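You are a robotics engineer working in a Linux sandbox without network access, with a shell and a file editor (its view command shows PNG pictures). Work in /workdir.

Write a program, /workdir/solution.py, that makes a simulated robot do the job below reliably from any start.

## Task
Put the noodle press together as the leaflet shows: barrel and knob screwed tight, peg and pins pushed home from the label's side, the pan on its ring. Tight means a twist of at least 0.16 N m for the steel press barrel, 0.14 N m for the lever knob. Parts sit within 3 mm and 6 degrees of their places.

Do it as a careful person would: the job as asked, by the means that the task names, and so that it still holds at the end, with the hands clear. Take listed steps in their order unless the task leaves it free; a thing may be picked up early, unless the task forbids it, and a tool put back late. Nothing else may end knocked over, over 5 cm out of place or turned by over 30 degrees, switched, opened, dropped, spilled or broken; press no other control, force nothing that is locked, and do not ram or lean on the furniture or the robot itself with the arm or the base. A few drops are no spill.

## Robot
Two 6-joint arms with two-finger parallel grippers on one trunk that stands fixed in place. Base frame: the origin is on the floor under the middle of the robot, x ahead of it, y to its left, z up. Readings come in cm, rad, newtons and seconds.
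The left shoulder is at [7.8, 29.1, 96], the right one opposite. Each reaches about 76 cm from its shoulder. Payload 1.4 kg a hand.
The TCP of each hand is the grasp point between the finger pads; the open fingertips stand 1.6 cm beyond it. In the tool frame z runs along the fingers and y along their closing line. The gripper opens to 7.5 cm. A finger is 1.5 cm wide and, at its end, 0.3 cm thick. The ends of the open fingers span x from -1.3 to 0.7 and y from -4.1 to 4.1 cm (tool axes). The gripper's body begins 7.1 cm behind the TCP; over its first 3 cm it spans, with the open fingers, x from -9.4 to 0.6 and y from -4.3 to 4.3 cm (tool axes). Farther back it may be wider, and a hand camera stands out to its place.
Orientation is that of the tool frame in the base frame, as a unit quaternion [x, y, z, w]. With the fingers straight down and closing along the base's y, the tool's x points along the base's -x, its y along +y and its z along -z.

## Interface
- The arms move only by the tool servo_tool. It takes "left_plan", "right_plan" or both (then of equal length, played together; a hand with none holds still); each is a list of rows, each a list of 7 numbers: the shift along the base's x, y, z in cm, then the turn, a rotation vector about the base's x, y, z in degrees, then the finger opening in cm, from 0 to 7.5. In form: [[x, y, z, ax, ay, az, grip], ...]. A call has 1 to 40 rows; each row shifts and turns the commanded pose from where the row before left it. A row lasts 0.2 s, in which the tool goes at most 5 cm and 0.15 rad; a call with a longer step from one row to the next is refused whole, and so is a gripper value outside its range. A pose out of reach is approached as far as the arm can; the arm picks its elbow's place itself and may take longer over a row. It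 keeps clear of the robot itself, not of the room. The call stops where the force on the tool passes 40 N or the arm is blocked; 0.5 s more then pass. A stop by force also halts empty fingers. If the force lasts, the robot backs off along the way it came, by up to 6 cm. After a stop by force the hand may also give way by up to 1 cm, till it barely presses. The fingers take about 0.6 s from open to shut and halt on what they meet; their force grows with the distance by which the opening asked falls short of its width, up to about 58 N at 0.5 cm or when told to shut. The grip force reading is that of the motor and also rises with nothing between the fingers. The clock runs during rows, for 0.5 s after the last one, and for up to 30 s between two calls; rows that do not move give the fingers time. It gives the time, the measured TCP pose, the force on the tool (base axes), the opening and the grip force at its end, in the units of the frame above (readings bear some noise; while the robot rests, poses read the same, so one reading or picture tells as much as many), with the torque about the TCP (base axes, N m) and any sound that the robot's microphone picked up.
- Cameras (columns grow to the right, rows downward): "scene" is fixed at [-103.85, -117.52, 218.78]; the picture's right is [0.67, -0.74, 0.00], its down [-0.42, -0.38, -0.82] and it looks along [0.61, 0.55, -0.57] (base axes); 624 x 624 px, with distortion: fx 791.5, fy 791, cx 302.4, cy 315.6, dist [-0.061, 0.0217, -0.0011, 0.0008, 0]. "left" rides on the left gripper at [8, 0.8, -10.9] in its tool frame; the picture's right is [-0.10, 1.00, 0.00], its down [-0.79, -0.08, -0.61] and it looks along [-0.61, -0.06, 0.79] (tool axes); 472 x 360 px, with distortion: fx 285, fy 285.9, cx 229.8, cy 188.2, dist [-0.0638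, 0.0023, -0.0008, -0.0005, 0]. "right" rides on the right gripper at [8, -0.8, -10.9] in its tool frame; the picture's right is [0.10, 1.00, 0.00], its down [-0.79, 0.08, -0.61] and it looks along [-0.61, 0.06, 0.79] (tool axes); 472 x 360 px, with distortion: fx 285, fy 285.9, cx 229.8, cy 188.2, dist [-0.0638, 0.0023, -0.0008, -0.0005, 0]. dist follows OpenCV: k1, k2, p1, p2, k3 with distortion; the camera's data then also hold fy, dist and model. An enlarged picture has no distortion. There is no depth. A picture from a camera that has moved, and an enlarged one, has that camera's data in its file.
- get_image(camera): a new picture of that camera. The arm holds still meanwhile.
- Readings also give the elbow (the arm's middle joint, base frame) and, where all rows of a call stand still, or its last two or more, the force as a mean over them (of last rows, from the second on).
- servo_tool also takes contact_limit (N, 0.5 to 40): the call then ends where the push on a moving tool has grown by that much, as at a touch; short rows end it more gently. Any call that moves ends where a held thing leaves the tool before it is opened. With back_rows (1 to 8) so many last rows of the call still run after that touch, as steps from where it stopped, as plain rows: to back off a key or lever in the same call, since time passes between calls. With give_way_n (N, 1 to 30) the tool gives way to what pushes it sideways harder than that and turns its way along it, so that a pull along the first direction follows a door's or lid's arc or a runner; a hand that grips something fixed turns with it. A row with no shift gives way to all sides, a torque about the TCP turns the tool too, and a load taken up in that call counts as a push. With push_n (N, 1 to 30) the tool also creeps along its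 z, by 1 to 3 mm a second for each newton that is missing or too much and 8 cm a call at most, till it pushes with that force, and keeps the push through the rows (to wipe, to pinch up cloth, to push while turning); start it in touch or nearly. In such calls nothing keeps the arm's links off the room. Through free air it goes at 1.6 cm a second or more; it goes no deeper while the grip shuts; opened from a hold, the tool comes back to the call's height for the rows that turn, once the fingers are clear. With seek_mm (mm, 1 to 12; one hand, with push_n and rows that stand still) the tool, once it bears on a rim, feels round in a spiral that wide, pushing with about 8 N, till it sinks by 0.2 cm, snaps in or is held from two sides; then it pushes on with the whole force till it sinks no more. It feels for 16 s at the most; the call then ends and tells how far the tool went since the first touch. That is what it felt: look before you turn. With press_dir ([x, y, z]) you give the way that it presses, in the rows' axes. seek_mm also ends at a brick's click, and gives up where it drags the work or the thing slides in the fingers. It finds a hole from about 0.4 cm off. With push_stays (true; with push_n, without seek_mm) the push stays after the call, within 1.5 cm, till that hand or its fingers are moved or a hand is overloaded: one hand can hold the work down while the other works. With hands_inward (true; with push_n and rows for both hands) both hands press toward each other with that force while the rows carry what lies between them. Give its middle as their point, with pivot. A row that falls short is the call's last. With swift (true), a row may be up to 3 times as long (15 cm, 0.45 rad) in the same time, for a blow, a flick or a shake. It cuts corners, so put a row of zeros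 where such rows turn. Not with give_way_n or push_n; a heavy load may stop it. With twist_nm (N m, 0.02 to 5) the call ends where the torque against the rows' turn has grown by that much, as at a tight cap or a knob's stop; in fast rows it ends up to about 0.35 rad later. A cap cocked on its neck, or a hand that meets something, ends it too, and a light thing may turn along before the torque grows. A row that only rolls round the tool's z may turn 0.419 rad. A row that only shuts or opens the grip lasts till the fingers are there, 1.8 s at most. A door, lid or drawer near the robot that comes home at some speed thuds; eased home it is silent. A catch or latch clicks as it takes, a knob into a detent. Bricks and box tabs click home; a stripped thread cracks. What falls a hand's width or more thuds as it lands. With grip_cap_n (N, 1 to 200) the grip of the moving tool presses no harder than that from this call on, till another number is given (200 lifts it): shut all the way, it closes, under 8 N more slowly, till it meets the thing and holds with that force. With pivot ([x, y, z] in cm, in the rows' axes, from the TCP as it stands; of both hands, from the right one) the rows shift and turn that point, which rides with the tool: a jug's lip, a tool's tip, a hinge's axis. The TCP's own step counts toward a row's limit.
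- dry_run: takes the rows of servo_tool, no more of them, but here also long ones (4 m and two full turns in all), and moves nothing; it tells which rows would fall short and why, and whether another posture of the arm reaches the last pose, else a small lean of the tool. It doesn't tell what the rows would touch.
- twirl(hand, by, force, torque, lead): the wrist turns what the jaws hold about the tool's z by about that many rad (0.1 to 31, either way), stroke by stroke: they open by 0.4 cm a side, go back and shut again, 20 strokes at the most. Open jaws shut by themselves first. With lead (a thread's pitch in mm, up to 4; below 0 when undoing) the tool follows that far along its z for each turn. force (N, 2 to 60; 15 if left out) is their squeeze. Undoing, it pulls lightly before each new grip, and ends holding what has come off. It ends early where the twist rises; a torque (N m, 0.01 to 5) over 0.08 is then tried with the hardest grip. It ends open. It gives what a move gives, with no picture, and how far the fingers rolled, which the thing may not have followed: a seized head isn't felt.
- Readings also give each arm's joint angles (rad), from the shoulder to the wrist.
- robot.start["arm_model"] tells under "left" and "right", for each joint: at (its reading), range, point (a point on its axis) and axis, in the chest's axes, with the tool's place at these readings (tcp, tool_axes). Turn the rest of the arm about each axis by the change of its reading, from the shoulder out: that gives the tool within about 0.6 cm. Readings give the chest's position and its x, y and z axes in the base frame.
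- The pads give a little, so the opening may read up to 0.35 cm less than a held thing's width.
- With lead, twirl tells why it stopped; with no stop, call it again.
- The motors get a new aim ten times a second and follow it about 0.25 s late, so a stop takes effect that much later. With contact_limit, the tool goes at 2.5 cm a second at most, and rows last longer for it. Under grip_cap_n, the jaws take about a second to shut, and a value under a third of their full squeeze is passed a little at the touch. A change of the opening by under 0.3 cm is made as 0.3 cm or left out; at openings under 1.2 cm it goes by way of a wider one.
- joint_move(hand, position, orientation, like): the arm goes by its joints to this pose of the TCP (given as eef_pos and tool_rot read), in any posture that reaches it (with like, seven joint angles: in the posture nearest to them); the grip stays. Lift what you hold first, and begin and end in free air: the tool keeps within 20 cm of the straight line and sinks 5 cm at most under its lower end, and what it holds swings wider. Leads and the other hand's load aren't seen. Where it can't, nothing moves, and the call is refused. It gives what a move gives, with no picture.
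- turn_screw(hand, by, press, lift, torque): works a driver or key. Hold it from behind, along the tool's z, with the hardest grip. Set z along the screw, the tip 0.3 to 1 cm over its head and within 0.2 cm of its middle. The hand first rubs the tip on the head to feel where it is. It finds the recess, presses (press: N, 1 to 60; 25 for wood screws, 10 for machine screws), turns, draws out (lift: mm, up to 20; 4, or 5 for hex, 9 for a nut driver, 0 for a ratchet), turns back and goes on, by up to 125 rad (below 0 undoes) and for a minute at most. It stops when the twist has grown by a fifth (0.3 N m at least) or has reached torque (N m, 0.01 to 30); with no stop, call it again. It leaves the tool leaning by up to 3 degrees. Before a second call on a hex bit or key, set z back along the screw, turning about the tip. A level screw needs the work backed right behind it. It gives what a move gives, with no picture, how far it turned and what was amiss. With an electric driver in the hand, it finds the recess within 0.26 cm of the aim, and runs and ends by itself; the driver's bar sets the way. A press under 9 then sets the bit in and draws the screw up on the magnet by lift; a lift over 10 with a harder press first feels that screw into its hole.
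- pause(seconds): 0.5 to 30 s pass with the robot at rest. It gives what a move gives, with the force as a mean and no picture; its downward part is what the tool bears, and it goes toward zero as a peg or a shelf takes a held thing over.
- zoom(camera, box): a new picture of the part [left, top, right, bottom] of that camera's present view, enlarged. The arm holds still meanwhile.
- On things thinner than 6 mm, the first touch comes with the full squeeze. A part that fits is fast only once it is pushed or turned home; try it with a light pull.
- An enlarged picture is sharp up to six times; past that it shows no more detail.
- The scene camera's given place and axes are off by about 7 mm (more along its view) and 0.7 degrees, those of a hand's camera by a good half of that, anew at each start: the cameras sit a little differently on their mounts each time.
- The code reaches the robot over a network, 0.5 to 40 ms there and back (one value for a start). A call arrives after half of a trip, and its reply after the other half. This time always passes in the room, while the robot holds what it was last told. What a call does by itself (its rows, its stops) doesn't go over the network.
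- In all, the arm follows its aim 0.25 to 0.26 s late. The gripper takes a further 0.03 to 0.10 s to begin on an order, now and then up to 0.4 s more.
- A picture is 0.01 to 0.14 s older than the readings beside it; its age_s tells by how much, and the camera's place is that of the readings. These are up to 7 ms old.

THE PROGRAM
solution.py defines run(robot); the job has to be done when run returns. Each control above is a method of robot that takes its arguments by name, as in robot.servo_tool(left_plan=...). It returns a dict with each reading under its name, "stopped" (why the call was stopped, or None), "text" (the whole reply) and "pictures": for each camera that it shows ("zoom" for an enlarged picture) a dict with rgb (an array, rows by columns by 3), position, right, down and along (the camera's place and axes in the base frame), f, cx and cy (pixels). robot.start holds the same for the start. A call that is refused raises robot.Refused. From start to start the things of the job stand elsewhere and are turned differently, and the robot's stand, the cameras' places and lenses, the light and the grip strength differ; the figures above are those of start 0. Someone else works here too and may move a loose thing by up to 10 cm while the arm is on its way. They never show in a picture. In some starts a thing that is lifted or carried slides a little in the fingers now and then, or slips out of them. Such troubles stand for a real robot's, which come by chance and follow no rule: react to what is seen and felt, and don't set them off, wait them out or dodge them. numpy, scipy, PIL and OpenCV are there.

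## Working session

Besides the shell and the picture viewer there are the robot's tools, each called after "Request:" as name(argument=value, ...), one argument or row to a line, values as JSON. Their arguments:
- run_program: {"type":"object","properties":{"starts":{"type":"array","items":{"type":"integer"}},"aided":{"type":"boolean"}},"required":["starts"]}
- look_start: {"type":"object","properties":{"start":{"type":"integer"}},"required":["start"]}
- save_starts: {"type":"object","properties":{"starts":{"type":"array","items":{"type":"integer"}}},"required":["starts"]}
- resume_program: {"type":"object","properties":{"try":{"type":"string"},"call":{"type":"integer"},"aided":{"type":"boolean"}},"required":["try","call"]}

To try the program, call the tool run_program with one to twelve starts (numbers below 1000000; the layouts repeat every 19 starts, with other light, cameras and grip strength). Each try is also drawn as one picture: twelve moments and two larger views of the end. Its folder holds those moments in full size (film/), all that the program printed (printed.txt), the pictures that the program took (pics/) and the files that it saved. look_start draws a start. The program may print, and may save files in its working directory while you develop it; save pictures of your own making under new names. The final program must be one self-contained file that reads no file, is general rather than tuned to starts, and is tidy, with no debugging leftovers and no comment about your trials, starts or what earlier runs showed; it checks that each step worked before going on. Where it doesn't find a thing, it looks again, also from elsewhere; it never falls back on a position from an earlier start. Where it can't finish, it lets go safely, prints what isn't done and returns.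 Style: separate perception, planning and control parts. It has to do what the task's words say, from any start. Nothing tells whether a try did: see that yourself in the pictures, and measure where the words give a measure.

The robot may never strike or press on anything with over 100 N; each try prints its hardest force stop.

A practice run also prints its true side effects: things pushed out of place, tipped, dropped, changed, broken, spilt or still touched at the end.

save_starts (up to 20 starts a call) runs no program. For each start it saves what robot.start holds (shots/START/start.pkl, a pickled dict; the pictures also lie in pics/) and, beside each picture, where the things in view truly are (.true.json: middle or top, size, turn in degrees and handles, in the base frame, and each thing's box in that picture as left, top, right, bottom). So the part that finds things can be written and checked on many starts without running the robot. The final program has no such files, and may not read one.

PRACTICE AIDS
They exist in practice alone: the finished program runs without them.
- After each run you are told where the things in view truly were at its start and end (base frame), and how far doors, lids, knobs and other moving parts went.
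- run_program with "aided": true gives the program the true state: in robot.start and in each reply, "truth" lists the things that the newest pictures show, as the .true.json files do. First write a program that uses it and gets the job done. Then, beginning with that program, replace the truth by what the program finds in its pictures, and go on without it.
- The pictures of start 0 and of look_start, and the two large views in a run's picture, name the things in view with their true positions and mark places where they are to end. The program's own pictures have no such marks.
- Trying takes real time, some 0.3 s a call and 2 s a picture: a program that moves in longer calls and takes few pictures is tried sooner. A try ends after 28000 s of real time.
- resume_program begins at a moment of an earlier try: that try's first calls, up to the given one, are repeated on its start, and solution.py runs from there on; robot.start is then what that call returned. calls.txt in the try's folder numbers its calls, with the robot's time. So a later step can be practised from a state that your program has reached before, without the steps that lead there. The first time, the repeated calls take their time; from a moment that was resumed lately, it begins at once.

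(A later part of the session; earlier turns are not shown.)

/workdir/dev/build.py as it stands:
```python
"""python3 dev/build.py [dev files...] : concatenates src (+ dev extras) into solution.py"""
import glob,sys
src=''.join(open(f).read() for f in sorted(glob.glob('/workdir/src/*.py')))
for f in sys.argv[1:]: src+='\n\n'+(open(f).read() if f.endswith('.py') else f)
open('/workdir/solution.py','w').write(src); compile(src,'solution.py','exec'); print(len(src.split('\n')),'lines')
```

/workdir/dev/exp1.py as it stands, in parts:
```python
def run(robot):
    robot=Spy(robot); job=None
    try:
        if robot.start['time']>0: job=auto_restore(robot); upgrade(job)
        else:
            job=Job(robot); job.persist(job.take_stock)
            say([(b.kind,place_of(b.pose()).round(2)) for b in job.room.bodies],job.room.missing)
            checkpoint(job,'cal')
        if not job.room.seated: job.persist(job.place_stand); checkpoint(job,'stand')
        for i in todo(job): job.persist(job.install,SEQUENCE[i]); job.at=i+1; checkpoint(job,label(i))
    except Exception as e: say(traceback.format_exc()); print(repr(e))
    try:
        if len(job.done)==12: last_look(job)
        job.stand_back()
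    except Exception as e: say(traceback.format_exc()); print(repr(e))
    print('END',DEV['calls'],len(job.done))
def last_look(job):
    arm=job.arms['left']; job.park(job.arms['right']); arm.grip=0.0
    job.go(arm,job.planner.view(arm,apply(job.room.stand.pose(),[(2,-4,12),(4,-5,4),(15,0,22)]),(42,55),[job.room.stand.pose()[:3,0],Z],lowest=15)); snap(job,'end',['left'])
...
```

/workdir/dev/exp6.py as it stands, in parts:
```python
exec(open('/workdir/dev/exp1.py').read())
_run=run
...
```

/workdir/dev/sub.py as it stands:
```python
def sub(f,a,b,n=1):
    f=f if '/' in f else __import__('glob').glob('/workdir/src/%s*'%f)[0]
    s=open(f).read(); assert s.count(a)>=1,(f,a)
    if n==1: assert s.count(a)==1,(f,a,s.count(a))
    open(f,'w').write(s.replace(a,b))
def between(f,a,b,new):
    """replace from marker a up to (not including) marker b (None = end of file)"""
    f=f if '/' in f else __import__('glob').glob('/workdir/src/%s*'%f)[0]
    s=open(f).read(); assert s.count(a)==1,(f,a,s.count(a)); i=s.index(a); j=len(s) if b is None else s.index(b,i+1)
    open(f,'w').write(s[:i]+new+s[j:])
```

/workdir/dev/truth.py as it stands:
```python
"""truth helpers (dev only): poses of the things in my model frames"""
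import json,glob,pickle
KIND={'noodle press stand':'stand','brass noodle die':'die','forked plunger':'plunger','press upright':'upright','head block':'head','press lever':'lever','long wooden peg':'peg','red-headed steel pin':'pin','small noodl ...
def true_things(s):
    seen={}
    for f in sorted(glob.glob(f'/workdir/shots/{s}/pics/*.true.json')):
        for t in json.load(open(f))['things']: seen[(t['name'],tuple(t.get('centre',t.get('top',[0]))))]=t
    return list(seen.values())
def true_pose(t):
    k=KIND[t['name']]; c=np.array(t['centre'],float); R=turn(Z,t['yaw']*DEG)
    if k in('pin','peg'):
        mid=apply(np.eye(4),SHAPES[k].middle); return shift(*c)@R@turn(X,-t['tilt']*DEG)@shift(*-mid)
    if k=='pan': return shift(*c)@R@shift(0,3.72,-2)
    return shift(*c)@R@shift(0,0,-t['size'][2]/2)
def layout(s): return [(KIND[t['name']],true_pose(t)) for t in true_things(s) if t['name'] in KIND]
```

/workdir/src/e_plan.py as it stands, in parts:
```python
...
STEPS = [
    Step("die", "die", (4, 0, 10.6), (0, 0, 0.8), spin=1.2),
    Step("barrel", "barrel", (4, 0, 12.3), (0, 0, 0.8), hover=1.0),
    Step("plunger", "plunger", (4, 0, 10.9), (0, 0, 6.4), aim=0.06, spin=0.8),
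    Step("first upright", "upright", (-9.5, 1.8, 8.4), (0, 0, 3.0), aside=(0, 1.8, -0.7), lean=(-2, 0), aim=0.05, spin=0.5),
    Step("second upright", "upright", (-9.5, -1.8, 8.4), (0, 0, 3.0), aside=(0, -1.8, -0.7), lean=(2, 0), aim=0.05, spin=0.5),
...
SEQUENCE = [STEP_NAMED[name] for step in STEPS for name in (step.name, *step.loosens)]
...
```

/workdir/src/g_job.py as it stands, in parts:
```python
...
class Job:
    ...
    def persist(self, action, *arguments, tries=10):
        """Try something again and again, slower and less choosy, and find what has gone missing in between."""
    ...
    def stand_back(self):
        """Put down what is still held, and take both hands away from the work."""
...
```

```bash
cd /workdir && cat src/a_geometry.py src/b_kinematics.py
```

```text
"""Assemble the noodle press with two soft arms.

Parts of this file: geometry and part models, kinematics, perception, planning, control, the job.
Lengths are in cm, angles in rad, poses are 4 x 4 matrices in the base frame.
"""
import contextlib
import itertools

import cv2
import numpy as np
from scipy.spatial import ConvexHull, cKDTree
from scipy.spatial.transform import Rotation

# ======================================================================================
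# Geometry
# ======================================================================================

BENCH = 74.0
X, Y, Z = np.eye(3)
DEG = np.pi / 180


def frame(rotation=None, origin=None):
    pose = np.eye(4)
    if rotation is not None:
        pose[:3, :3] = rotation
    if origin is not None:
        pose[:3, 3] = origin
    return pose


def shift(x, y, z):
    return frame(origin=(x, y, z))


def turn(axis, angle):
    return frame(cv2.Rodrigues(np.asarray(axis, float) * angle)[0])


def turns(axis, count):
    return np.array([turn(axis, 2 * np.pi * i / count) for i in range(count)])


def twist(v):
    """Pose from a shift and a rotation vector."""
    return frame(cv2.Rodrigues(np.array(v[3:], float))[0], v[:3])


def untwist(pose):
    return np.r_[pose[:3, 3], Rotation.from_matrix(pose[:3, :3]).as_rotvec()]


def inv(pose):
    return frame(pose[:3, :3].T, -pose[:3, :3].T @ pose[:3, 3])


def apply(pose, points):
    return np.asarray(points) @ pose[:3, :3].T + pose[:3, 3]


def moved(poses, vectors):
    """Poses shifted along the outer axes."""
    poses = poses.copy()
    poses[..., :3, 3] += vectors
    return poses


def on_bench(x, y, yaw):
    return shift(x, y, BENCH) @ turn(Z, yaw)


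def yaw_of(pose):
    return np.arctan2(pose[1, 0], pose[0, 0])


def wrap(angle, period=2 * np.pi):
    return (angle + period / 2) % period - period / 2


def blend(a, b, t):
    """The pose a share t of the way from a to b."""
    return a @ twist(t * untwist(inv(a) @ b))


def norm(v):
    return np.linalg.norm(v, axis=-1)


def unit(v):
    return v / norm(v)[..., None]


class Shape:
    """A thing as the edges that a camera can see and the convex solids that it fills."""

    STEP = 0.08

    def __init__(self):
        self.points, self.tangents = np.zeros((0, 3)), np.zeros((0, 3))
        self.cones, self.bends, self.hulls, self.planes = [], [], [], []
        self.skin = np.zeros((0, 3))
        self.middle, self.radius = np.zeros(3), 0.0

    def _sample(self, a, b):
        length = norm(b - a)
        n = max(1, int(length / self.STEP) - 1)
        return a + np.outer((np.arange(n) + 1) / (n + 1), b - a), np.tile((b - a) / length, (n, 1))

    def _add(self, points, tangents):
        self.points = np.vstack([self.points, points])
        self.tangents = np.vstack([self.tangents, tangents])
        return self

    def line(self, *corners):
        for a, b in zip(corners, corners[1:]):
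            self._add(*self._sample(np.array(a, float), np.array(b, float)))
        return self

    def loop(self, corners):
        return self.line(*corners, corners[0])

    def ring(self, centre, radius, axis=2):
        a = np.linspace(0, 2 * np.pi, int(2 * np.pi * radius / self.STEP), endpoint=False)[:, None]
        u, v = np.eye(3)[(axis + 1) % 3], np.eye(3)[(axis + 2) % 3]
        return self._add(centre + radius * (np.cos(a) * u + np.sin(a) * v), np.cos(a) * v - np.sin(a) * u)

    def solid(self, corners):
        corners = np.array(corners, float)
        hull = ConvexHull(corners)
        self.hulls.append(corners[hull.vertices])
        self.planes.append(np.unique(np.round(hull.equations, 4), axis=0))
        skin = [self.skin, self.hulls[-1]]
        for a, b in corners[hull.simplices[:, :2]]:
            skin.append(np.linspace(a, b, 2 + int(norm(b - a) / 1.2)))
        skin = np.vstack(skin)
        self.skin = skin[np.sort(np.unique(np.floor(skin / 0.9 + 0.5), axis=0, return_index=True)[1])]
        every = np.vstack(self.hulls)
        self.middle = (every.min(0) + every.max(0)) / 2
        self.radius = norm(every - self.middle).max()
        return self

    def prism(self, outline, low, high, axis=2, solid=True, edges=True):
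        a, b = (np.insert(np.array(outline, float), axis, h, 1) for h in (low, high))
        if edges:
            self.loop(a).loop(b)
            for pair in zip(a, b):
                self.line(*pair)
        return self.solid(np.vstack([a, b])) if solid else self

    def box(self, x0, x1, y0, y1, z0, z1, **options):
        return self.prism(oblong(x0, x1, y0, y1), z0, z1, **options)

    def lathe(self, profile, rings, axis=2, at=(0, 0, 0), bends=()):
        """A round solid from (radius, height) pairs; rings show as sharp edges, bends only in the outline."""
        at, e = np.array(at, float), np.eye(3)
        a = np.arange(12)[:, None] * np.pi / 6
        circle = np.cos(a) * e[(axis + 1) % 3] + np.sin(a) * e[(axis + 2) % 3]
        self.cones += [(at, e[axis], *p, *q) for p, q in zip(profile, profile[1:])]
        for i in rings:
            self.ring(at + e[axis] * profile[i][1], profile[i][0], axis)
        normals = np.diff([(0, profile[0][1]), *profile, (0, profile[-1][1])], axis=0)[:, ::-1] * (1, -1)
        for i in bends:
            ring = Shape().ring(at + e[axis] * profile[i][1], profile[i][0], axis)
            out = np.cross(ring.tangents, e[axis])
            self.bends.append((ring, np.array([radial * out + axial * e[axis] for radial, axial in normals[i:i + 2]])))
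        return self.solid(np.vstack([at + e[axis] * h + r * circle for r, h in profile]))

    def edges(self, eye):
        """Points and tangents of the sharp edges and of the outlines as seen from the eye."""
        found = [(self.points, self.tangents)]
        for ring, normals in self.bends:
            shows = ((eye - ring.points) * normals).sum(-1).prod(0) < 0
            found.append((ring.points[shows], ring.tangents[shows]))
        for at, axis, r0, h0, r1, h1 in self.cones:
            height = (eye - at) @ axis
            out = eye - at - height * axis
            c = (r0 + (r1 - r0) / (h1 - h0) * (height - h0)) / max(norm(out), 1e-6)
            if abs(c) < 0.98:
                out = out / norm(out)
                side = np.sqrt(1 - c * c) * np.cross(axis, out)
                for u in (c * out + side, c * out - side):
                    found.append(self._sample(at + axis * h0 + r0 * u, at + axis * h1 + r1 * u))
        return np.vstack([f[0] for f in found]), np.vstack([f[1] for f in found])

    def hides(self, eye, points, grow):
        """Which points lie behind the solids (grown by a margin) as seen from the eye."""
        hidden = np.zeros(len(points), bool)
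        for planes in self.planes:
            a = points @ planes[:, :3].T + planes[:, 3] - grow
            b = eye @ planes[:, :3].T + planes[:, 3] - grow
            t = a / np.where(a == b, 1e-9, a - b)
            enters, leaves = np.where(a > 0, t, 0).max(1), np.where(b > 0, t, 1).min(1)
            hidden |= ~((a > 0) & (b > 0)).any(1) & (enters < leaves)
        return hidden

    def distance(self, points):
        """Signed distance to the solids; off a corner it comes out somewhat short."""
        return np.min([(points @ p[:, :3].T + p[:, 3]).max(-1) for p in self.planes], axis=0)


def oblong(x0, x1, y0, y1):
    return [(x0, y0), (x1, y0), (x1, y1), (x0, y1)]


def hexagon(across, x=0.0):
    a = np.arange(6) * np.pi / 3
    return across / np.sqrt(3) * np.c_[np.cos(a), np.sin(a)] + (x, 0)


def at_height(outline, z):
    return np.insert(np.array(outline, float), 2, z, 1)


# ======================================================================================
# Part models. Standing things have their origin under their middle; the peg and the pins
# lie along their y axis, tip ahead. The stand's post is at -x and its label at -y.
# ======================================================================================

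def stand_shape():
    s = Shape().box(-14.93, 14.93, -7.5, 7.5, 0, 1.4).box(-13.97, 13.97, -4, 4, 7.12, 11.38)
    s.box(-11.46, -7.96, -0.9, 0.9, 11.4, 18.35).box(-11.46, -10.89, -0.9, 0.9, 18.35, 19.78)
    s.loop(at_height(hexagon(5.17, 4), 11.4)).ring((4, 0, 1.6), 4.58).ring((4, 0, 1.6), 4.37)
    s.loop([(-5.56, -4, 7.75), (1.48, -4, 7.75), (1.48, -4, 10.6), (-5.56, -4, 10.6)])
    for side, leg in ((1, 10.55), (-1, -12.9)):
        s.prism([(-6.2, 1.6), (6.2, 1.6), (3.72, 7.12), (-3.72, 7.12)], leg, leg + 2.8, axis=0)
        s.loop(at_height(oblong(-11.53, -7.47, side * 0.97, side * 2.63), 11.4))
        s.ring((-9.5, side * 4, 9.9), 0.43, axis=1)
    return s


def upright_shape():
    s = Shape().box(-2, 2, -0.8, 0.8, 0.15, 15).box(-1.2, 1.2, -0.8, 0.8, 15, 16.85)
    for y, z in itertools.product((-0.8, 0.8), (1.5, 11.3)):
        s.ring((0, y, z), 0.43, axis=1)
    return s


def plunger_shape():
    s = Shape().lathe([(1.75, 0.1), (1.75, 7.5)], [0, 1])
    for side in (1, -1):
        s.box(-1.3, 1.3, side * 0.95, side * 1.75, 6.9, 10.1).ring((0, side * 1.75, 8.8), 0.43, axis=1)
    return s


def lever_shape():
    thick = [(10.5, 0), (-13.42, 0), (-14.05, 0.63), (-14.05, 1.97), (-13.42, 2.6), (2.75, 2.6), (10.5, 1.6)]
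    s = Shape().prism(thick[1:] + [(14.05, 1.6), (14.05, 0)], -0.9, 0.9, axis=1, solid=False)
    s.prism(thick, -0.9, 0.9, axis=1, edges=False).box(10.5, 14.05, -0.9, 0.9, 0, 1.6, edges=False)
    s.lathe([(0.3, 1.6), (0.3, 2.55)], [1], at=(12.45, 0, 0))
    arc = np.linspace(-np.pi / 2, np.pi / 2, 6)
    for y in (-0.9, 0.9):
        s.ring((-12.75, y, 1.3), 0.43, axis=1)
        s.loop([(0.77 + k * (0.3 + 0.43 * np.cos(a)), y, 1.3 + k * 0.43 * np.sin(a)) for k in (1, -1) for a in arc])
    return s


def head_shape():
    s = Shape().box(-2.1, 2.1, -3.8, 3.8, 0, 1.8, solid=False).box(-2.1, 2.1, -0.85, 0.85, 0, 1.8, edges=False)
    for side in (1, -1):
        s.box(-2.1, 2.1, side * 2.76, side * 3.8, 0, 1.8, edges=False).box(side * 1.35, side * 2.1, -3.8, 3.8, 0, 1.8, edges=False)
    for side, z in itertools.product((1, -1), (0, 1.8)):
        s.loop(at_height(oblong(-1.35, 1.35, side * 0.85, side * 2.76), z))
    return s


def pin_shape(length, head):
    """Origin at the underside of the head."""
    tip = length - head
    s = Shape().lathe([(0.8, -head), (0.8, 0)], [0, 1], axis=1)
    return s.lathe([(0.4, 0), (0.4, tip - 0.55), (0.13, tip)], [2], axis=1)


def knob_shape():
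    s = Shape().lathe([(0.9, 0), (0.9, 1.0)], [0])
    return s.lathe([(0.9, 1.0), (1.52, 1.53), (1.6, 1.72), (1.6, 2.78), (1.5, 2.97), (0.78, 3.5)], [], bends=range(1, 6))


def gripper_shape(width):
    """What the hand's own camera sees of the gripper, in the tool frame."""
    s = Shape().box(-9.4, 0.8, -5, 5, -8.5, -5.5, edges=False)
    levels = [(-0.9, 0.0, 0.35, 1.65), (-3.6, 0.0, 1.3, -1.0), (-9.4, 0.1, 3.2, -4.5), (-9.4, 0.1, 3.2, -6.6)]
    for side, part in itertools.product((1, -1), (levels[:2], levels[1:])):
        s.solid([(x, side * (width / 2 + y), z) for back, *ys, z in part for x in (back, 0.8) for y in ys])
    return s


SHAPES = {
    "stand": stand_shape(),
    "die": Shape().prism(hexagon(4.8), 0.1, 1.65).lathe([(2.06, 1.7), (2.06, 2.5)], [0, 1]).ring((0, 0, 2.5), 1.77),
    "barrel": (Shape().lathe([(2.52, 0), (2.52, 0.8)], [0, 1]).lathe([(2.29, 0.9), (2.29, 5)], [1])
               .ring((0, 0, 5), 1.77)),
    "plunger": plunger_shape(),
    "upright": upright_shape(),
    "peg": pin_shape(10.2, 1.8),
    "lever": lever_shape(),
    "pin": pin_shape(7.4, 1.8),
    "head": head_shape(),
    "knob": knob_shape(),
    "pan": (Shape().lathe([(4.05, 0), (4.88, 1.08), (5.2, 3.95)], [2], bends=[0, 1])
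            .box(-0.78, 0.78, -12.38, -5.22, 2.5, 3.65)),
    "rest": Shape().box(-7, 7, -2.2, 2.2, 0, 2),
    "block": Shape().box(-4, 4, -6, 6, 0, 2.6),
    "leaflet": (Shape().prism([(-9.65, 0), (9.65, 0), (3.75, 26.5)], -21, 21, axis=0, edges=False)
                .loop([(-21, -9.65, 0), (21, -9.65, 0), (21, 3.75, 26.5), (-21, 3.75, 26.5)])),
}


# ======================================================================================
# Kinematics
# ======================================================================================

HANDS = ("left", "right")
SIDE = {"left": 1.0, "right": -1.0}
JOINT_LOW = np.array([-2.583, -1.536, 0.035, -1.536, 0.035, -2.059])
JOINT_HIGH = np.array([3.019, 2.059, 3.054, 1.536, 3.107, 2.059])
SHOULDER, UPPER_ARM, FOREARM, ELBOW_OFFSET, WRIST_LINK = 2.0, 26.4, 24.5, 6.0, 7.4
TOOL_AHEAD, TOOL_ASIDE = 16.63, 4.4


def arm_base(hand):
    return np.array([6.0, 30.0 * SIDE[hand], 96.0])


def linkage(hand, q):
    """Tool poses and the points of the arm (shoulder, elbow, wrist hinge, wrist) for joint angles."""
    q, side = np.asarray(q, float), SIDE[hand]
    swing = -side * q[..., 0]
    out = np.stack([np.cos(swing), np.sin(swing), 0 * swing], -1)
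    across = np.stack([-np.sin(swing), np.cos(swing), 0 * swing], -1)
    pitch = np.cumsum(q[..., 1:4], -1)[..., None]
    ahead = out[..., None, :] * np.sin(pitch) + Z * np.cos(pitch)
    below = out[..., None, :] * np.cos(pitch) - Z * np.sin(pitch)
    shoulder = arm_base(hand) + SHOULDER * out
    elbow = shoulder + UPPER_ARM * ahead[..., 0, :]
    hinge = elbow + FOREARM * ahead[..., 1, :] - ELBOW_OFFSET * below[..., 1, :]
    wrist = hinge + WRIST_LINK * ahead[..., 2, :]
    sway, roll = q[..., 4:5], -side * q[..., 5:6]
    z = ahead[..., 2, :] * np.sin(sway) - side * across * np.cos(sway)
    x0 = below[..., 2, :]
    y0 = across * np.sin(sway) + side * ahead[..., 2, :] * np.cos(sway)
    x, y = x0 * np.cos(roll) + y0 * np.sin(roll), y0 * np.cos(roll) - x0 * np.sin(roll)
    tool = np.zeros(q.shape[:-1] + (4, 4))
    tool[..., :3, :] = np.stack([x, y, z, wrist + TOOL_AHEAD * z + TOOL_ASIDE * x], -1)
    tool[..., 3, 3] = 1
    return tool, dict(shoulder=shoulder, elbow=elbow, hinge=hinge, wrist=wrist,
                      across=across, sway_axis=x0, elbow_back=-below[..., 1, :])


def forward(hand, q):
    return linkage(hand, q)[0]


def inverse(hand, tool):
    """Joint angles for tool poses; NaN where a pose is out of reach."""
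    side = SIDE[hand]
    x, z, p = tool[..., :3, 0], tool[..., :3, 2], tool[..., :3, 3]
    wrist = p - TOOL_AHEAD * z - TOOL_ASIDE * x - arm_base(hand)
    swing = np.arctan2(wrist[..., 1], wrist[..., 0])
    c, s = np.cos(swing), np.sin(swing)
    pitch = (np.arctan2(z[..., 0] * c + z[..., 1] * s, z[..., 2]) + 0.5) % (2 * np.pi) - 0.5
    sway = np.arccos(np.clip(side * (z[..., 0] * s - z[..., 1] * c), -1, 1))
    out = np.hypot(wrist[..., 0], wrist[..., 1]) - SHOULDER - WRIST_LINK * np.sin(pitch)
    up = wrist[..., 2] - WRIST_LINK * np.cos(pitch)
    lower = np.hypot(FOREARM, ELBOW_OFFSET)
    k = (out ** 2 + up ** 2 - UPPER_ARM ** 2 - lower ** 2) / (2 * UPPER_ARM * lower)
    bend = np.arccos(np.where(np.abs(k) < 1, k, np.nan))
    lift = np.arctan2(out, up) - np.arctan2(lower * np.sin(bend), UPPER_ARM + lower * np.cos(bend))
    elbow = bend + np.arctan2(ELBOW_OFFSET, FOREARM)
    x0 = np.stack([np.cos(pitch) * c, np.cos(pitch) * s, -np.sin(pitch)], -1)
    roll = -side * np.arctan2((np.cross(x0, x) * z).sum(-1), (x0 * x).sum(-1))
    return np.stack([-side * swing, lift, elbow, pitch - lift - elbow, sway, roll], -1)


def jacobian(hand, q, point=np.zeros(3)):
    """How a point on the tool shifts (cm) and the tool turns for each joint, in base axes."""
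    tools = forward(hand, q + 1e-6 * np.eye(7, 6, -1))
    places, spins = tools[:, :3] @ np.r_[point, 1], tools[1:, :3, :3] @ tools[0, :3, :3].T
    return np.vstack([(places[1:] - places[0]).T, spins[:, 2, 1], spins[:, 0, 2], spins[:, 1, 0]]) * 1e6


def pose_error(tool, target, point=np.zeros(3)):
    """The shift of a point on the tool and the turn that lead to the target, in base axes."""
    spin = Rotation.from_matrix(target[:3, :3] @ tool[:3, :3].T).as_rotvec()
    return np.r_[apply(target, point) - apply(tool, point), spin]


def joint_room(q):
    """How far joint angles are from their ends, a stretched elbow and a folded wrist."""
    low, high = np.maximum(JOINT_LOW, [-9, -9, 0.5, -9, 0.3, -9]), np.minimum(JOINT_HIGH, [9, 9, 9, 9, 2.84, 9])
    return np.nan_to_num(np.minimum(q - low, high - q), nan=-1.0).min(-1)


def joint_sag(hand, q):
    """How far the links bend beyond the motors' readings under the arm's own weight."""
    tool, at = linkage(hand, q)
    weights = [(12.0, (at["shoulder"] + at["elbow"]) / 2), (10.0, (at["elbow"] + at["hinge"]) / 2),
               (9.0, at["wrist"]), (7.0, tool[..., :3, :] @ np.array([-4, 0, -9, 1.0]))]
    joints = [(at["shoulder"], at["across"], 0.04), (at["elbow"], at["across"], 0.08), (at["hinge"], at["across"], 0.2),
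              (at["wrist"], -SIDE[hand] * at["sway_axis"], 0.7)]
    sag = np.zeros(np.shape(q))
    for j, (point, axis, give) in enumerate(joints):
        lever = sum(w * (c - point) for w, c in weights[j:]) / 100
        sag[..., j + 1] = give * DEG * (lever[..., 0] * axis[..., 1] - lever[..., 1] * axis[..., 0])
    return sag


EYE = np.array([8.0, 0.0, -10.9])
FINGER_BALLS = np.array([(x, r, z, r) for z, r, xs in [
    (1.42, 0.18, (-0.7, 0, 0.57)), (0.75, 0.27, (-1.35, -0.45, 0.48)), (0.0, 0.4, (-1.95, -0.8, 0.35)),
    (-1.0, 0.6, (-2.7, -1.3, 0.15)), (-2.2, 0.83, (-3.6, -1.9, -0.1)), (-3.5, 1.15, (-4.5, -2.5, -0.4)),
    (-5.2, 1.45, (-8.0, -5.5, -3.0, -0.7))] for x in xs])
HAND_BALLS = np.array(
    [(x, y, -7.0, 1.5) for x in (-8.0, -4.4, -0.8) for y in (-3.8, -1.3, 1.3, 3.8)]
    + [(-4.4, 0, z, 3.1) for z in (-10, -13.5, -17)] + [(-8.2, 0, -9.5, 2.0)]
    + [(x, 0, -11.6, 1.0) for x in (0.5, 3, 5.5)] + [(8.7, 0, -11.6, 2.2)])


def hand_balls(width):
    """Balls (x, y, z, radius) that cover the gripper and its camera, in the tool frame."""
    finger = FINGER_BALLS + (0, width / 2, 0, 0)
    return np.vstack([finger, finger * (1, -1, 1, 1), HAND_BALLS])


def arm_balls(hand, q, riding):
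    """Centres and radii of balls that cover the arm, after those that ride on the tool."""
    tool, at = linkage(hand, q)
    crank = at["elbow"] + ELBOW_OFFSET * at["elbow_back"]
    links = [(at["wrist"] - d * at["sway_axis"], 3.7) for d in (5.5, 8.5)] + [(at["hinge"], 4.8)]
    links += [(crank + t * (at["hinge"] - crank), 3.9) for t in (0.8, 0.6, 0.4, 0.2)] + [(crank, 5.0), (at["elbow"], 5.5)]
    links += [(at["shoulder"] + t * (at["elbow"] - at["shoulder"]), 4.5) for t in (0.75, 0.5, 0.25, 0.0)]
    carried = riding[:, :3] @ np.swapaxes(tool[..., :3, :3], -1, -2) + tool[..., None, :3, 3]
    return (np.concatenate([carried, np.stack([c for c, _ in links], -2)], -2),
            np.r_[riding[:, 3], [r for _, r in links]])
```

```bash
cd /workdir && cat > src/h_main.py <<'E'


def run(robot):
    job = Job(robot)
    try:
        job.persist(job.take_stock)
        job.persist(job.place_stand)
        for step in SEQUENCE:
            job.persist(job.install, step)
    except (Stuck, robot.Refused) as trouble:
        print("Gave up: %s." % trouble)
    finally:
        job.stand_back()
    undone = [step.name for step in STEPS if step.name not in job.done]
    print("Not done: %s." % ", ".join(undone) if undone else "The noodle press is put together.")
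E
python3 - <<'E'
exec(open('/workdir/dev/sub.py').read())
sub('/workdir/dev/exp1.py',"        if len(job.done)==12: last_look(job)\n","")
E
python3 dev/build.py dev/hooks.py dev/exp1.py && rm -rf /tmp/src_049 && cp -r src /tmp/src_049
```

```text
3266 lines
```

Request:
run_program(
  starts=[117,118,119,120,121,122,123,124,125,126,127,128],
)

```text
start 117: the program ran to its end; ended at 2137 s after 1242 calls; force stops 0; side effects: none; picture: runs/049_start117/film.png
truly, at the start (base frame, cm): noodle press stand middle [55.5, 28.0, 83.9], turned -90.0 degrees; brass noodle die middle [36.5, 18.5, 75.2], turned -77.0 degrees; forked plunger middle [68.1, 19.8, 79.0], turned 118.0 degrees; press upright middle [69.3, 3.5, 82.5], turned -97.0 degrees; press upright middle [31.9, 8.1, 82.5], turned 28.0 degrees; head block middle [54.7, -10.1, 74.9], turned -9.0 degrees; press lever middle [43.8, 26.5, 75.3], turned -84.0 degrees; long wooden peg middle [46.8, -6.8, 74.6], turned 14.0 degrees; red-headed steel pin middle [39.0, 0.0, 75.6], turned -90.0 degrees; red-headed steel pin middle [32.6, -10.9, 74.6], turned -98.0 degrees; small noodle pan middle [48.6, 65.1, 76.0], turned 111.0 degrees; steel press barrel middle [38.1, 50.5, 76.5], turned 31.0 degrees; lever knob middle [40.3, -13.6, 75.7], turned -7.0 degrees; pin rest middle [39.5, 0.0, 75.0], turned -90.0 degrees; slotted block middle [57.0, 3.0, 75.3], turned -90.0 degrees
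truly, at the end (base frame, cm): noodle press stand middle [41.2, 23.1, 83.9], turned -157.0 degrees; brass noodle die middle [37.5, 21.6, 85.9], turned -98.0 degrees; forked plunger middle [37.5, 21.6, 90.0], turned -157.0 degrees; press upright middle [49.3, 28.4, 91.0], turned -157.0 degrees; head block middle [50.0, 26.7, 98.4], turned -157.0 degrees; press lever middle [38.2, 21.9, 93.8], turned -158.0 degrees; long wooden peg middle [49.7, 27.4, 84.0], turned -157.0 degrees; red-headed steel pin middle [37.6, 21.5, 93.8], turned -157.0 degrees; small noodle pan middle [35.9, 25.1, 77.6], turned -157.0 degrees; steel press barrel middle [37.5, 21.6, 89.0], turned 142.0 degrees; lever knob middle [26.6, 17.2, 95.8], turned -98.0 degrees
END 1242 12

start 118: the program ran to its end; ended at 2246 s after 1194 calls; force stops 0; side effects: none; picture: runs/049_start118/film.png
truly, at the start (base frame, cm): noodle press stand middle [49.9, 6.5, 83.9], turned 117.0 degrees; brass noodle die middle [47.2, 28.9, 75.2], turned -36.0 degrees; forked plunger middle [25.8, 5.2, 79.0], turned -130.0 degrees; press upright middle [55.0, -24.9, 82.5], turned 10.0 degrees; press upright middle [67.6, -25.1, 82.5], turned 175.0 degrees; head block middle [52.3, -33.3, 74.9], turned -176.0 degrees; press lever middle [32.6, 46.9, 75.3], turned 112.0 degrees; long wooden peg middle [35.9, -16.0, 75.6], turned -96.0 degrees; red-headed steel pin middle [34.8, -38.3, 74.6], turned -176.0 degrees; red-headed steel pin middle [43.8, -16.3, 74.6], turned -180.0 degrees; small noodle pan middle [56.5, 48.5, 76.0], turned -84.0 degrees; steel press barrel middle [63.4, 32.7, 76.5], turned 82.0 degrees; lever knob middle [70.3, -30.6, 75.7], turned 148.0 degrees; pin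 rest middle [34.5, -20.9, 75.0], turned -96.0 degrees; slotted block middle [52.0, -17.0, 75.3], turned -90.0 degrees
truly, at the end (base frame, cm): noodle press stand middle [40.6, 22.8, 83.9], turned -158.0 degrees; brass noodle die middle [36.9, 21.3, 85.9], turned 22.0 degrees; forked plunger middle [36.9, 21.3, 90.0], turned 23.0 degrees; press upright middle [50.1, 24.8, 91.0], turned -157.0 degrees; press upright middle [48.7, 28.1, 91.0], turned -157.0 degrees; press lever middle [37.5, 21.6, 93.8], turned -157.0 degrees; long wooden peg middle [49.1, 27.1, 84.0], turned -157.0 degrees; red-headed steel pin middle [37.0, 21.2, 93.8], turned -157.0 degrees; red-headed steel pin middle [49.1, 27.1, 93.8], turned 23.0 degrees; small noodle pan middle [35.4, 24.8, 77.6], turned -158.0 degrees; steel press barrel middle [36.9, 21.3, 89.0], turned 108.0 degrees; lever knob middle [26.0, 16.8, 95.8], turned 140.0 degrees; pin rest middle [34.5, -21.1, 75.0], turned -96.0 degrees
END 1194 12

start 119: the program ran to its end; ended at 1894 s after 1072 calls; force stops 0; side effects: none; picture: runs/049_start119/film.png
truly, at the start (base frame, cm): noodle press stand middle [58.1, 21.0, 83.9], turned 87.0 degrees; brass noodle die middle [32.1, 48.2, 75.2], turned 176.0 degrees; forked plunger middle [68.6, 52.8, 79.0], turned -170.0 degrees; press upright middle [48.6, 2.2, 82.5], turned 148.0 degrees; press upright middle [44.9, 10.2, 82.5], turned -44.0 degrees; head block middle [75.1, -16.1, 74.9], turned -87.0 degrees; press lever middle [36.7, 17.8, 75.3], turned -97.0 degrees; long wooden peg middle [29.6, -6.4, 74.6], turned 47.0 degrees; red-headed steel pin middle [46.3, -18.7, 74.6], turned 14.0 degrees; red-headed steel pin middle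 [53.6, -29.9, 74.6], turned -36.0 degrees; small noodle pan middle [49.4, 53.7, 76.0], turned -57.0 degrees; steel press barrel middle [32.6, 55.8, 76.5], turned 177.0 degrees; lever knob middle [38.5, -29.4, 75.7], turned -91.0 degrees; pin rest middle [39.5, -10.0, 75.0], turned -90.0 degrees; slotted block middle [57.0, -7.0, 75.3], turned -90.0 degrees
truly, at the end (base frame, cm): noodle press stand middle [40.9, 21.8, 83.9], turned -154.0 degrees; brass noodle die middle [37.3, 20.1, 85.9], turned -95.0 degrees; forked plunger middle [37.3, 20.2, 90.0], turned -154.0 degrees; press upright middle [50.3, 24.3, 91.0], turned -154.0 degrees; press upright middle [48.7, 27.6, 91.0], turned 26.0 degrees; head block middle [49.5, 26.0, 98.4], turned -154.0 degrees; press lever middle [37.9, 20.5, 93.8], turned -154.0 degrees; long wooden peg middle [49.2, 26.6, 84.0], turned -154.0 degrees; red-headed steel pin middle [37.4, 20.0, 93.8], turned -154.0 degrees; red-headed steel pin middle [49.1, 26.6, 93.8], turned -154.0 degrees; small noodle pan middle [35.6, 23.5, 77.6], turned -154.0 degrees; steel press barrel middle [37.3, 20.1, 89.0], turned 129.0 degrees; lever knob middle [26.7, 15.1, 95.8], turned -85.0 degrees
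END 1072 12

start 120: the program ran to its end; ended at 2148 s after 1194 calls; force stops 0; side effects: none; picture: runs/049_start120/film.png
truly, at the start (base frame, cm): noodle press stand middle [52.0, 23.8, 83.9], turned -94.0 degrees; brass noodle die middle [28.7, 19.8, 75.2], turned 119.0 degrees; forked plunger middle [36.1, 65.8, 79.0], turned -17.0 degrees; press upright middle [29.2, -4.5, 82.5], turned 93.0 degrees; press upright middle [49.9, -11.5, 82.5], turned -154.0 degrees; head block middle [74.6, -9.6, 74.9], turned -159.0 degrees; press lever middle [37.8, 44.0, 75.3], turned 91.0 degrees; long wooden peg middle [32.8, -21.0, 74.6], turned 119.0 degrees; red-headed steel pin middle [36.2, 21.8, 74.6], turned 150.0 degrees; red-headed steel pin middle [52.3, -20.3, 74.6], turned -78.0 degrees; small noodle pan middle [64.8, 61.7, 76.0], turned -74.0 degrees; steel press barrel middle [31.5, 57.5, 76.5], turned -113.0 degrees; lever knob middle [36.6, -28.8, 75.7], turned 76.0 degrees; pin rest middle [34.5, -5.0, 75.0], turned -90.0 degrees; slotted block middle [52.0, -2.0, 75.3], turned -90.0 degrees
truly, at the end (base frame, cm): noodle press stand middle [42.0, 23.1, 83.9], turned -160.0 degrees; brass noodle die middle [38.3, 21.8, 85.9], turned 80.0 degrees; press upright middle [51.6, 24.7, 91.0], turned -160.0 degrees; press upright middle [50.3, 28.1, 91.0], turned -160.0 degrees; head block middle [51.0, 26.4, 98.4], turned -160.0 degrees; press lever middle [38.9, 22.0, 93.8], turned -160.0 degrees; long wooden peg middle [50.7, 27.1, 84.0], turned -160.0 degrees; red-headed steel pin middle [50.7, 27.0, 93.8], turned -159.0 degrees; small noodle pan middle [36.9, 25.3, 77.6], turned -160.0 degrees; steel press barrel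 middle [38.3, 21.8, 89.0], turned 26.0 degrees; lever knob middle [27.3, 17.8, 95.8], turned 164.0 degrees
END 1194 12

start 121: the program ran to its end; ended at 2356 s after 1364 calls; force stops 0; side effects: none; picture: runs/049_start121/film.png
truly, at the start (base frame, cm): noodle press stand middle [54.3, 26.0, 83.9], turned -91.0 degrees; brass noodle die middle [48.4, 45.5, 75.2], turned -9.0 degrees; forked plunger middle [38.1, 58.0, 79.0], turned 164.0 degrees; press upright middle [67.1, -22.0, 82.5], turned 57.0 degrees; press upright middle [29.6, -11.0, 82.5], turned 147.0 degrees; head block middle [73.2, -7.9, 74.9], turned -122.0 degrees; press lever middle [34.8, 23.2, 75.3], turned -128.0 degrees; long wooden peg middle [34.6, 6.2, 75.6], turned -76.0 degrees; red-headed steel pin middle [40.8, -24.2, 74.6], turned -149.0 degrees; red-headed steel pin middle [25.4, 5.2, 74.6], turned 16.0 degrees; small noodle pan middle [71.0, 60.3, 76.0], turned 163.0 degrees; steel press barrel middle [39.7, 42.1, 76.5], turned 150.0 degrees; lever knob middle [40.4, -16.3, 75.7], turned -119.0 degrees; pin rest middle [34.9, 1.1, 75.0], turned -76.0 degrees; slotted block middle [52.0, -2.0, 75.3], turned -90.0 degrees
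truly, at the end (base frame, cm): noodle press stand middle [41.6, 23.1, 83.9], turned -157.0 degrees; brass noodle die middle [37.9, 21.5, 85.9], turned -157.0 degrees; forked plunger middle [37.9, 21.5, 90.0], turned -156.0 degrees; press upright middle [49.5, 28.5, 91.0], turned 24.0 degrees; press upright middle [51.0, 25.2, 91.0], turned -157.0 degrees; head block middle [50.3, 26.8, 98.4], turned -156.0 degrees; press lever middle [38.5, 21.8, 93.8], turned -156.0 degrees; long wooden peg middle [50.0, 27.5, 84.0], turned -157.0 degrees; red-headed steel pin middle [38.0, 21.4, 93.8], turned -156.0 degrees; red-headed steel pin middle [49.9, 27.5, 93.8], turned -155.0 degrees; small noodle pan middle [36.3, 24.9, 77.6], turned -157.0 degrees; steel press barrel middle [37.9, 21.5, 89.0], turned -127.0 degrees; lever knob middle [27.1, 16.7, 95.8], turned 7.0 degrees
END 1364 12

start 122: the program ran to its end; ended at 2097 s after 1164 calls; force stops 0; side effects: none; picture: runs/049_start122/film.png
truly, at the start (base frame, cm): noodle press stand middle [53.6, 27.5, 83.9], turned -64.0 degrees; brass noodle die middle [55.8, 51.9, 75.2], turned 43.0 degrees; forked plunger middle [30.3, 50.0, 79.0], turned 106.0 degrees; press upright middle [56.8, -14.9, 82.5], turned -55.0 degrees; press upright middle [39.6, -3.2, 82.5], turned -72.0 degrees; head block middle [70.3, -6.4, 74.9], turned -94.0 degrees; press lever middle [31.9, 32.7, 75.3], turned -111.0 degrees; long wooden peg middle [27.1, 11.2, 74.6], turned 22.0 degrees; red-headed steel pin middle [37.4, -11.4, 74.6], turned 77.0 degrees; red-headed steel pin middle [45.4, -12.7, 74.6], turned 23.0 degrees; small noodle pan middle [64.1, 70.0, 76.0], turned 15.0 degrees; steel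 press barrel middle [35.1, 60.7, 76.5], turned -120.0 degrees; lever knob middle [37.0, -18.4, 75.7], turned 77.0 degrees; pin rest middle [34.5, 0.0, 75.0], turned -90.0 degrees; slotted block middle [45.7, 0.6, 75.3], turned -70.0 degrees
truly, at the end (base frame, cm): noodle press stand middle [41.3, 22.9, 83.9], turned -156.0 degrees; brass noodle die middle [37.6, 21.2, 85.9], turned 24.0 degrees; forked plunger middle [37.6, 21.2, 90.0], turned 24.0 degrees; press upright middle [49.2, 28.4, 91.0], turned 24.0 degrees; press upright middle [50.7, 25.1, 91.0], turned 24.0 degrees; head block middle [50.0, 26.7, 98.4], turned -156.0 degrees; press lever middle [38.3, 21.6, 93.8], turned -156.0 degrees; long wooden peg middle [49.7, 27.4, 84.0], turned -156.0 degrees; red-headed steel pin middle [49.6, 27.5, 93.8], turned -155.0 degrees; small noodle pan middle [36.0, 24.7, 77.6], turned -156.0 degrees; steel press barrel middle [37.6, 21.2, 89.0], turned -156.0 degrees
END 1164 12

start 123: the program ran to its end; ended at 2057 s after 1185 calls; force stops 0; side effects: none; picture: runs/049_start123/film.png
truly, at the start (base frame, cm): noodle press stand middle [54.4, 28.2, 83.9], turned -91.0 degrees; brass noodle die middle [58.7, 52.4, 75.2], turned -169.0 degrees; forked plunger middle [41.3, 37.8, 79.0], turned -4.0 degrees; press upright middle [69.9, 16.9, 82.5], turned 119.0 degrees; press upright middle [68.6, 23.1, 82.5], turned -12.0 degrees; head block middle [53.1, -12.0, 74.9], turned 174.0 degrees; press lever middle [36.4, 55.5, 75.3], turned 81.0 degrees; long wooden peg middle [46.5, -14.6, 74.6], turned -12.0 degrees; red-headed steel pin middle [33.7, -14.1, 74.6], turned 108.0 degrees; red-headed steel pin middle [33.7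, -5.1, 74.6], turned -165.0 degrees; small noodle pan middle [54.1, 71.3, 76.0], turned -75.0 degrees; steel press barrel middle [67.0, 55.2, 76.5], turned 18.0 degrees; lever knob middle [34.3, 20.0, 75.7], turned 87.0 degrees; pin rest middle [39.5, 0.0, 75.0], turned -90.0 degrees; slotted block middle [57.0, 3.0, 75.3], turned -90.0 degrees
truly, at the end (base frame, cm): noodle press stand middle [40.7, 23.3, 83.9], turned -157.0 degrees; brass noodle die middle [37.0, 21.7, 85.9], turned 83.0 degrees; forked plunger middle [36.9, 21.8, 90.1], turned 23.0 degrees; press upright middle [48.8, 28.6, 91.0], turned 22.0 degrees; press upright middle [50.2, 25.3, 91.0], turned 23.0 degrees; head block middle [49.4, 26.9, 98.4], turned 23.0 degrees; press lever middle [37.6, 22.1, 93.8], turned -158.0 degrees; long wooden peg middle [49.1, 27.6, 84.0], turned -158.0 degrees; red-headed steel pin middle [37.0, 21.7, 93.8], turned -157.0 degrees; red-headed steel pin middle [49.2, 27.6, 93.8], turned -157.0 degrees; small noodle pan middle [35.5, 25.2, 77.6], turned -157.0 degrees; steel press barrel middle [37.0, 21.7, 89.0], turned 177.0 degrees; lever knob middle [26.1, 17.4, 95.9], turned -80.0 degrees
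END 1185 12

start 124: the program ran to its end; ended at 1979 s after 1116 calls; force stops 0; side effects: none; picture: runs/049_start124/film.png
truly, at the start (base frame, cm): noodle press stand middle [53.1, 27.5, 83.9], turned 90.0 degrees; brass noodle die middle [31.7, 48.5, 75.2], turned -51.0 degrees; forked plunger middle [63.6, 47.4, 79.0], turned 168.0 degrees; press upright middle [40.0, 9.2, 82.5], turned 103.0 degrees; press upright middle [54.6, -24.5, 82.5], turned 16.0 degrees; head block middle [63.7, -16.4, 74.9], turned -133.0 degrees; press lever middle [27.2, 18.1, 75.3], turned -90.0 degrees; long wooden peg middle [34.9, 4.3, 74.6], turned 93.0 degrees; red-headed steel pin middle [36.9, -7.7, 75.6], turned -83.0 degrees; red-headed steel pin middle [37.7, -20.0, 74.6], turned 109.0 degrees; small noodle pan middle [50.0, 58.2, 76.0], turned -89.0 degrees; steel press barrel middle [39.1, 32.8, 76.5], turned 110.0 degrees; lever knob middle [47.2, -16.0, 75.7], turned -63.0 degrees; pin rest middle [37.4, -7.7, 75.0], turned -83.0 degrees; slotted block middle [52.0, -2.0, 75.3], turned -90.0 degrees
truly, at the end (base frame, cm): noodle press stand middle [41.7, 22.5, 83.9], turned -155.0 degrees; brass noodle die middle [38.1, 20.8, 85.9], turned -155.0 degrees; forked plunger middle [38.1, 20.8, 90.0], turned -155.0 degrees; press upright middle [51.1, 24.8, 91.0], turned -155.0 degrees; press upright middle [49.6, 28.0, 91.0], turned 25.0 degrees; head block middle [50.4, 26.4, 98.4], turned -155.0 degrees; press lever middle [38.7, 21.1, 93.8], turned -156.0 degrees; long wooden peg middle [50.1, 27.1, 84.0], turned -155.0 degrees; red-headed steel pin middle [50.0, 27.0, 93.8], turned -156.0 degrees; red-headed steel pin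 middle [38.2, 20.7, 93.8], turned -155.0 degrees; small noodle pan middle [36.5, 24.1, 77.6], turned -155.0 degrees; steel press barrel middle [38.1, 20.8, 89.0], turned -110.0 degrees; lever knob middle [27.3, 16.0, 95.8], turned 15.0 degrees
END 1116 12

start 125: the program ran to its end; ended at 5008 s after 2224 calls; force stops 1, the hardest at 40 N; side effects: np pin on the floor; picture: runs/049_start125/film.png
truly, at the start (base frame, cm): noodle press stand middle [45.0, 14.5, 83.9], turned -91.0 degrees; brass noodle die middle [57.7, 25.8, 75.2], turned -74.0 degrees; forked plunger middle [43.8, 43.6, 79.0], turned -164.0 degrees; press upright middle [54.1, -23.5, 82.5], turned 98.0 degrees; press upright middle [58.1, 7.4, 82.5], turned -131.0 degrees; head block middle [42.3, -28.3, 74.9], turned 106.0 degrees; press lever middle [30.4, 21.6, 75.3], turned -93.0 degrees; long wooden peg middle [36.0, -10.5, 74.6], turned 25.0 degrees; red-headed steel pin middle [59.1, -30.1, 74.6], turned 117.0 degrees; red-headed steel pin middle [20.0, -13.0, 74.6], turned -176.0 degrees; small noodle pan middle [35.3, 57.0, 76.0], turned 131.0 degrees; steel press barrel middle [62.8, 41.6, 76.5], turned 130.0 degrees; lever knob middle [57.2, -16.5, 75.7], turned -39.0 degrees; pin rest middle [29.5, -15.0, 75.0], turned -90.0 degrees
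truly, at the end (base frame, cm): noodle press stand middle [41.0, 22.9, 83.9], turned -158.0 degrees; brass noodle die middle [37.3, 21.4, 85.9], turned -97.0 degrees; forked plunger middle [37.3, 21.4, 90.0], turned -157.0 degrees; press upright middle [49.0, 28.1, 91.0], turned -158.0 degrees; press upright middle [50.4, 24.9, 91.0], turned -157.0 degrees; head block middle [42.3, -28.3, 74.9], turned 106.0 degrees; press lever middle [37.9, 21.6, 93.8], turned -158.0 degrees; long wooden peg middle [49.5, 27.2, 84.0], turned -158.0 degrees; red-headed steel pin middle [49.4, 27.1, 93.8], turned -155.0 degrees; small noodle pan middle [35.3, 57.0, 76.0], turned 131.0 degrees; steel press barrel middle [37.3, 21.4, 89.0], turned -62.0 degrees; lever knob middle [57.2, -16.5, 75.7], turned -39.0 degrees
Stuck("can't find the pin")
END 2224 8

start 126: the program ran to its end; ended at 1789 s after 1006 calls; force stops 0; side effects: none; picture: runs/049_start126/film.png
truly, at the start (base frame, cm): noodle press stand middle [50.5, 18.0, 83.9], turned -90.0 degrees; brass noodle die middle [28.8, 38.2, 75.2], turned -154.0 degrees; forked plunger middle [39.3, 27.8, 79.0], turned -13.0 degrees; press upright middle [63.7, -0.9, 82.5], turned -150.0 degrees; press upright middle [66.0, 14.2, 82.5], turned -99.0 degrees; head block middle [64.5, -24.5, 74.9], turned -14.0 degrees; press lever middle [30.3, 18.9, 75.3], turned -102.0 degrees; long wooden peg middle [39.0, 17.5, 74.6], turned -171.0 degrees; red-headed steel pin middle [44.7, -24.1, 74.6], turned -43.0 degrees; red-headed steel pin middle [27.1, -5.4, 74.6], turned -123.0 degrees; small noodle pan middle [53.7, 45.9, 76.0], turned -20.0 degrees; steel press barrel middle [38.9, 50.2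, 76.5], turned 56.0 degrees; lever knob middle [26.4, -18.4, 75.7], turned 130.0 degrees; pin rest middle [34.5, -10.0, 75.0], turned -90.0 degrees; slotted block middle [52.0, -7.0, 75.3], turned -90.0 degrees
truly, at the end (base frame, cm): noodle press stand middle [41.1, 22.9, 83.9], turned -157.0 degrees; brass noodle die middle [37.4, 21.4, 85.9], turned 22.0 degrees; press upright middle [49.1, 28.2, 91.0], turned -157.0 degrees; press upright middle [50.5, 24.9, 91.0], turned -157.0 degrees; head block middle [49.8, 26.5, 98.4], turned 23.0 degrees; press lever middle [38.0, 21.6, 93.8], turned -157.0 degrees; long wooden peg middle [49.6, 27.2, 84.0], turned -157.0 degrees; red-headed steel pin middle [49.5, 27.3, 93.8], turned -157.0 degrees; small noodle pan middle [35.9, 24.9, 77.6], turned -157.0 degrees
END 1006 12

start 127: the program ran to its end; ended at 2062 s after 1176 calls; force stops 0; side effects: none; picture: runs/049_start127/film.png
truly, at the start (base frame, cm): noodle press stand middle [44.8, 19.9, 83.9], turned 90.0 degrees; brass noodle die middle [42.4, 45.4, 75.2], turned 114.0 degrees; forked plunger middle [59.3, 55.3, 79.0], turned -69.0 degrees; press upright middle [40.6, 0.2, 82.5], turned -169.0 degrees; press upright middle [61.9, 5.5, 82.5], turned 159.0 degrees; head block middle [53.7, -10.9, 74.9], turned -100.0 degrees; press lever middle [60.3, 29.8, 75.3], turned 88.0 degrees; long wooden peg middle [31.8, 16.5, 74.6], turned -8.0 degrees; red-headed steel pin middle [53.7, -21.6, 74.6], turned -141.0 degrees; red-headed steel pin middle [32.3, -17.5, 74.6], turned -10.0 degrees; small noodle pan middle [45.3, 57.2, 76.0], turned 89.0 degrees; steel press barrel middle [30.9, 52.8, 76.5], turned -25.0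 degrees; lever knob middle [28.3, 2.9, 75.7], turned -84.0 degrees; pin rest middle [34.5, -5.0, 75.0], turned -90.0 degrees
truly, at the end (base frame, cm): noodle press stand middle [41.6, 22.3, 83.9], turned -152.0 degrees; brass noodle die middle [38.1, 20.4, 85.9], turned 88.0 degrees; forked plunger middle [38.1, 20.4, 90.0], turned -153.0 degrees; press upright middle [50.9, 25.2, 91.0], turned -152.0 degrees; press upright middle [49.2, 28.4, 91.0], turned -152.0 degrees; head block middle [50.0, 26.8, 98.4], turned -152.0 degrees; press lever middle [38.7, 20.7, 93.8], turned -152.0 degrees; long wooden peg middle [49.7, 27.4, 84.0], turned -152.0 degrees; red-headed steel pin middle [38.2, 20.3, 93.8], turned -152.0 degrees; red-headed steel pin middle [49.6, 27.4, 93.8], turned -151.0 degrees; small noodle pan middle [36.2, 23.7, 77.6], turned -151.0 degrees; steel press barrel middle [38.1, 20.4, 89.0], turned 31.0 degrees; lever knob middle [27.7, 14.9, 95.8], turned 28.0 degrees
END 1176 12

start 128: the program ran to its end; ended at 2329 s after 1295 calls; force stops 0; side effects: none; picture: runs/049_start128/film.png
truly, at the start (base frame, cm): noodle press stand middle [48.1, 32.6, 83.9], turned 0.0 degrees; brass noodle die middle [35.3, 65.5, 75.2], turned -70.0 degrees; forked plunger middle [46.1, 57.3, 79.0], turned 173.0 degrees; press upright middle [43.0, 14.5, 82.5], turned -179.0 degrees; press upright middle [51.6, 19.3, 82.5], turned 9.0 degrees; head block middle [61.0, 12.1, 74.9], turned 9.0 degrees; press lever middle [50.1, 48.2, 75.3], turned 16.0 degrees; long wooden peg middle [31.7, 10.8, 74.6], turned -85.0 degrees; red-headed steel pin middle [46.5, -7.2, 74.6], turned -69.0 degrees; red-headed steel pin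 middle [46.0, -15.0, 74.6], turned 38.0 degrees; small noodle pan middle [50.2, 74.4, 76.0], turned 110.0 degrees; steel press barrel middle [30.8, 46.1, 76.5], turned 177.0 degrees; lever knob middle [65.1, -9.6, 75.7], turned 42.0 degrees; pin rest middle [29.5, 0.0, 75.0], turned -90.0 degrees; slotted block middle [47.0, 3.0, 75.3], turned -90.0 degrees
truly, at the end (base frame, cm): noodle press stand middle [41.5, 22.5, 83.9], turned -157.0 degrees; brass noodle die middle [37.8, 21.0, 85.9], turned 143.0 degrees; forked plunger middle [37.8, 21.0, 90.0], turned -157.0 degrees; press upright middle [49.5, 27.9, 91.0], turned -157.0 degrees; press upright middle [50.9, 24.5, 91.0], turned 23.0 degrees; head block middle [50.2, 26.2, 98.4], turned -157.0 degrees; press lever middle [38.5, 21.3, 93.8], turned -157.0 degrees; long wooden peg middle [49.9, 26.9, 84.0], turned -157.0 degrees; red-headed steel pin middle [49.9, 27.0, 93.8], turned -156.0 degrees; red-headed steel pin middle [37.8, 20.9, 93.8], turned -157.0 degrees; small noodle pan middle [36.2, 24.5, 77.6], turned -157.0 degrees; steel press barrel middle [37.8, 21.0, 89.0], turned -17.0 degrees; lever knob middle [27.0, 16.4, 95.8], turned -88.0 degrees
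END 1295 12
```

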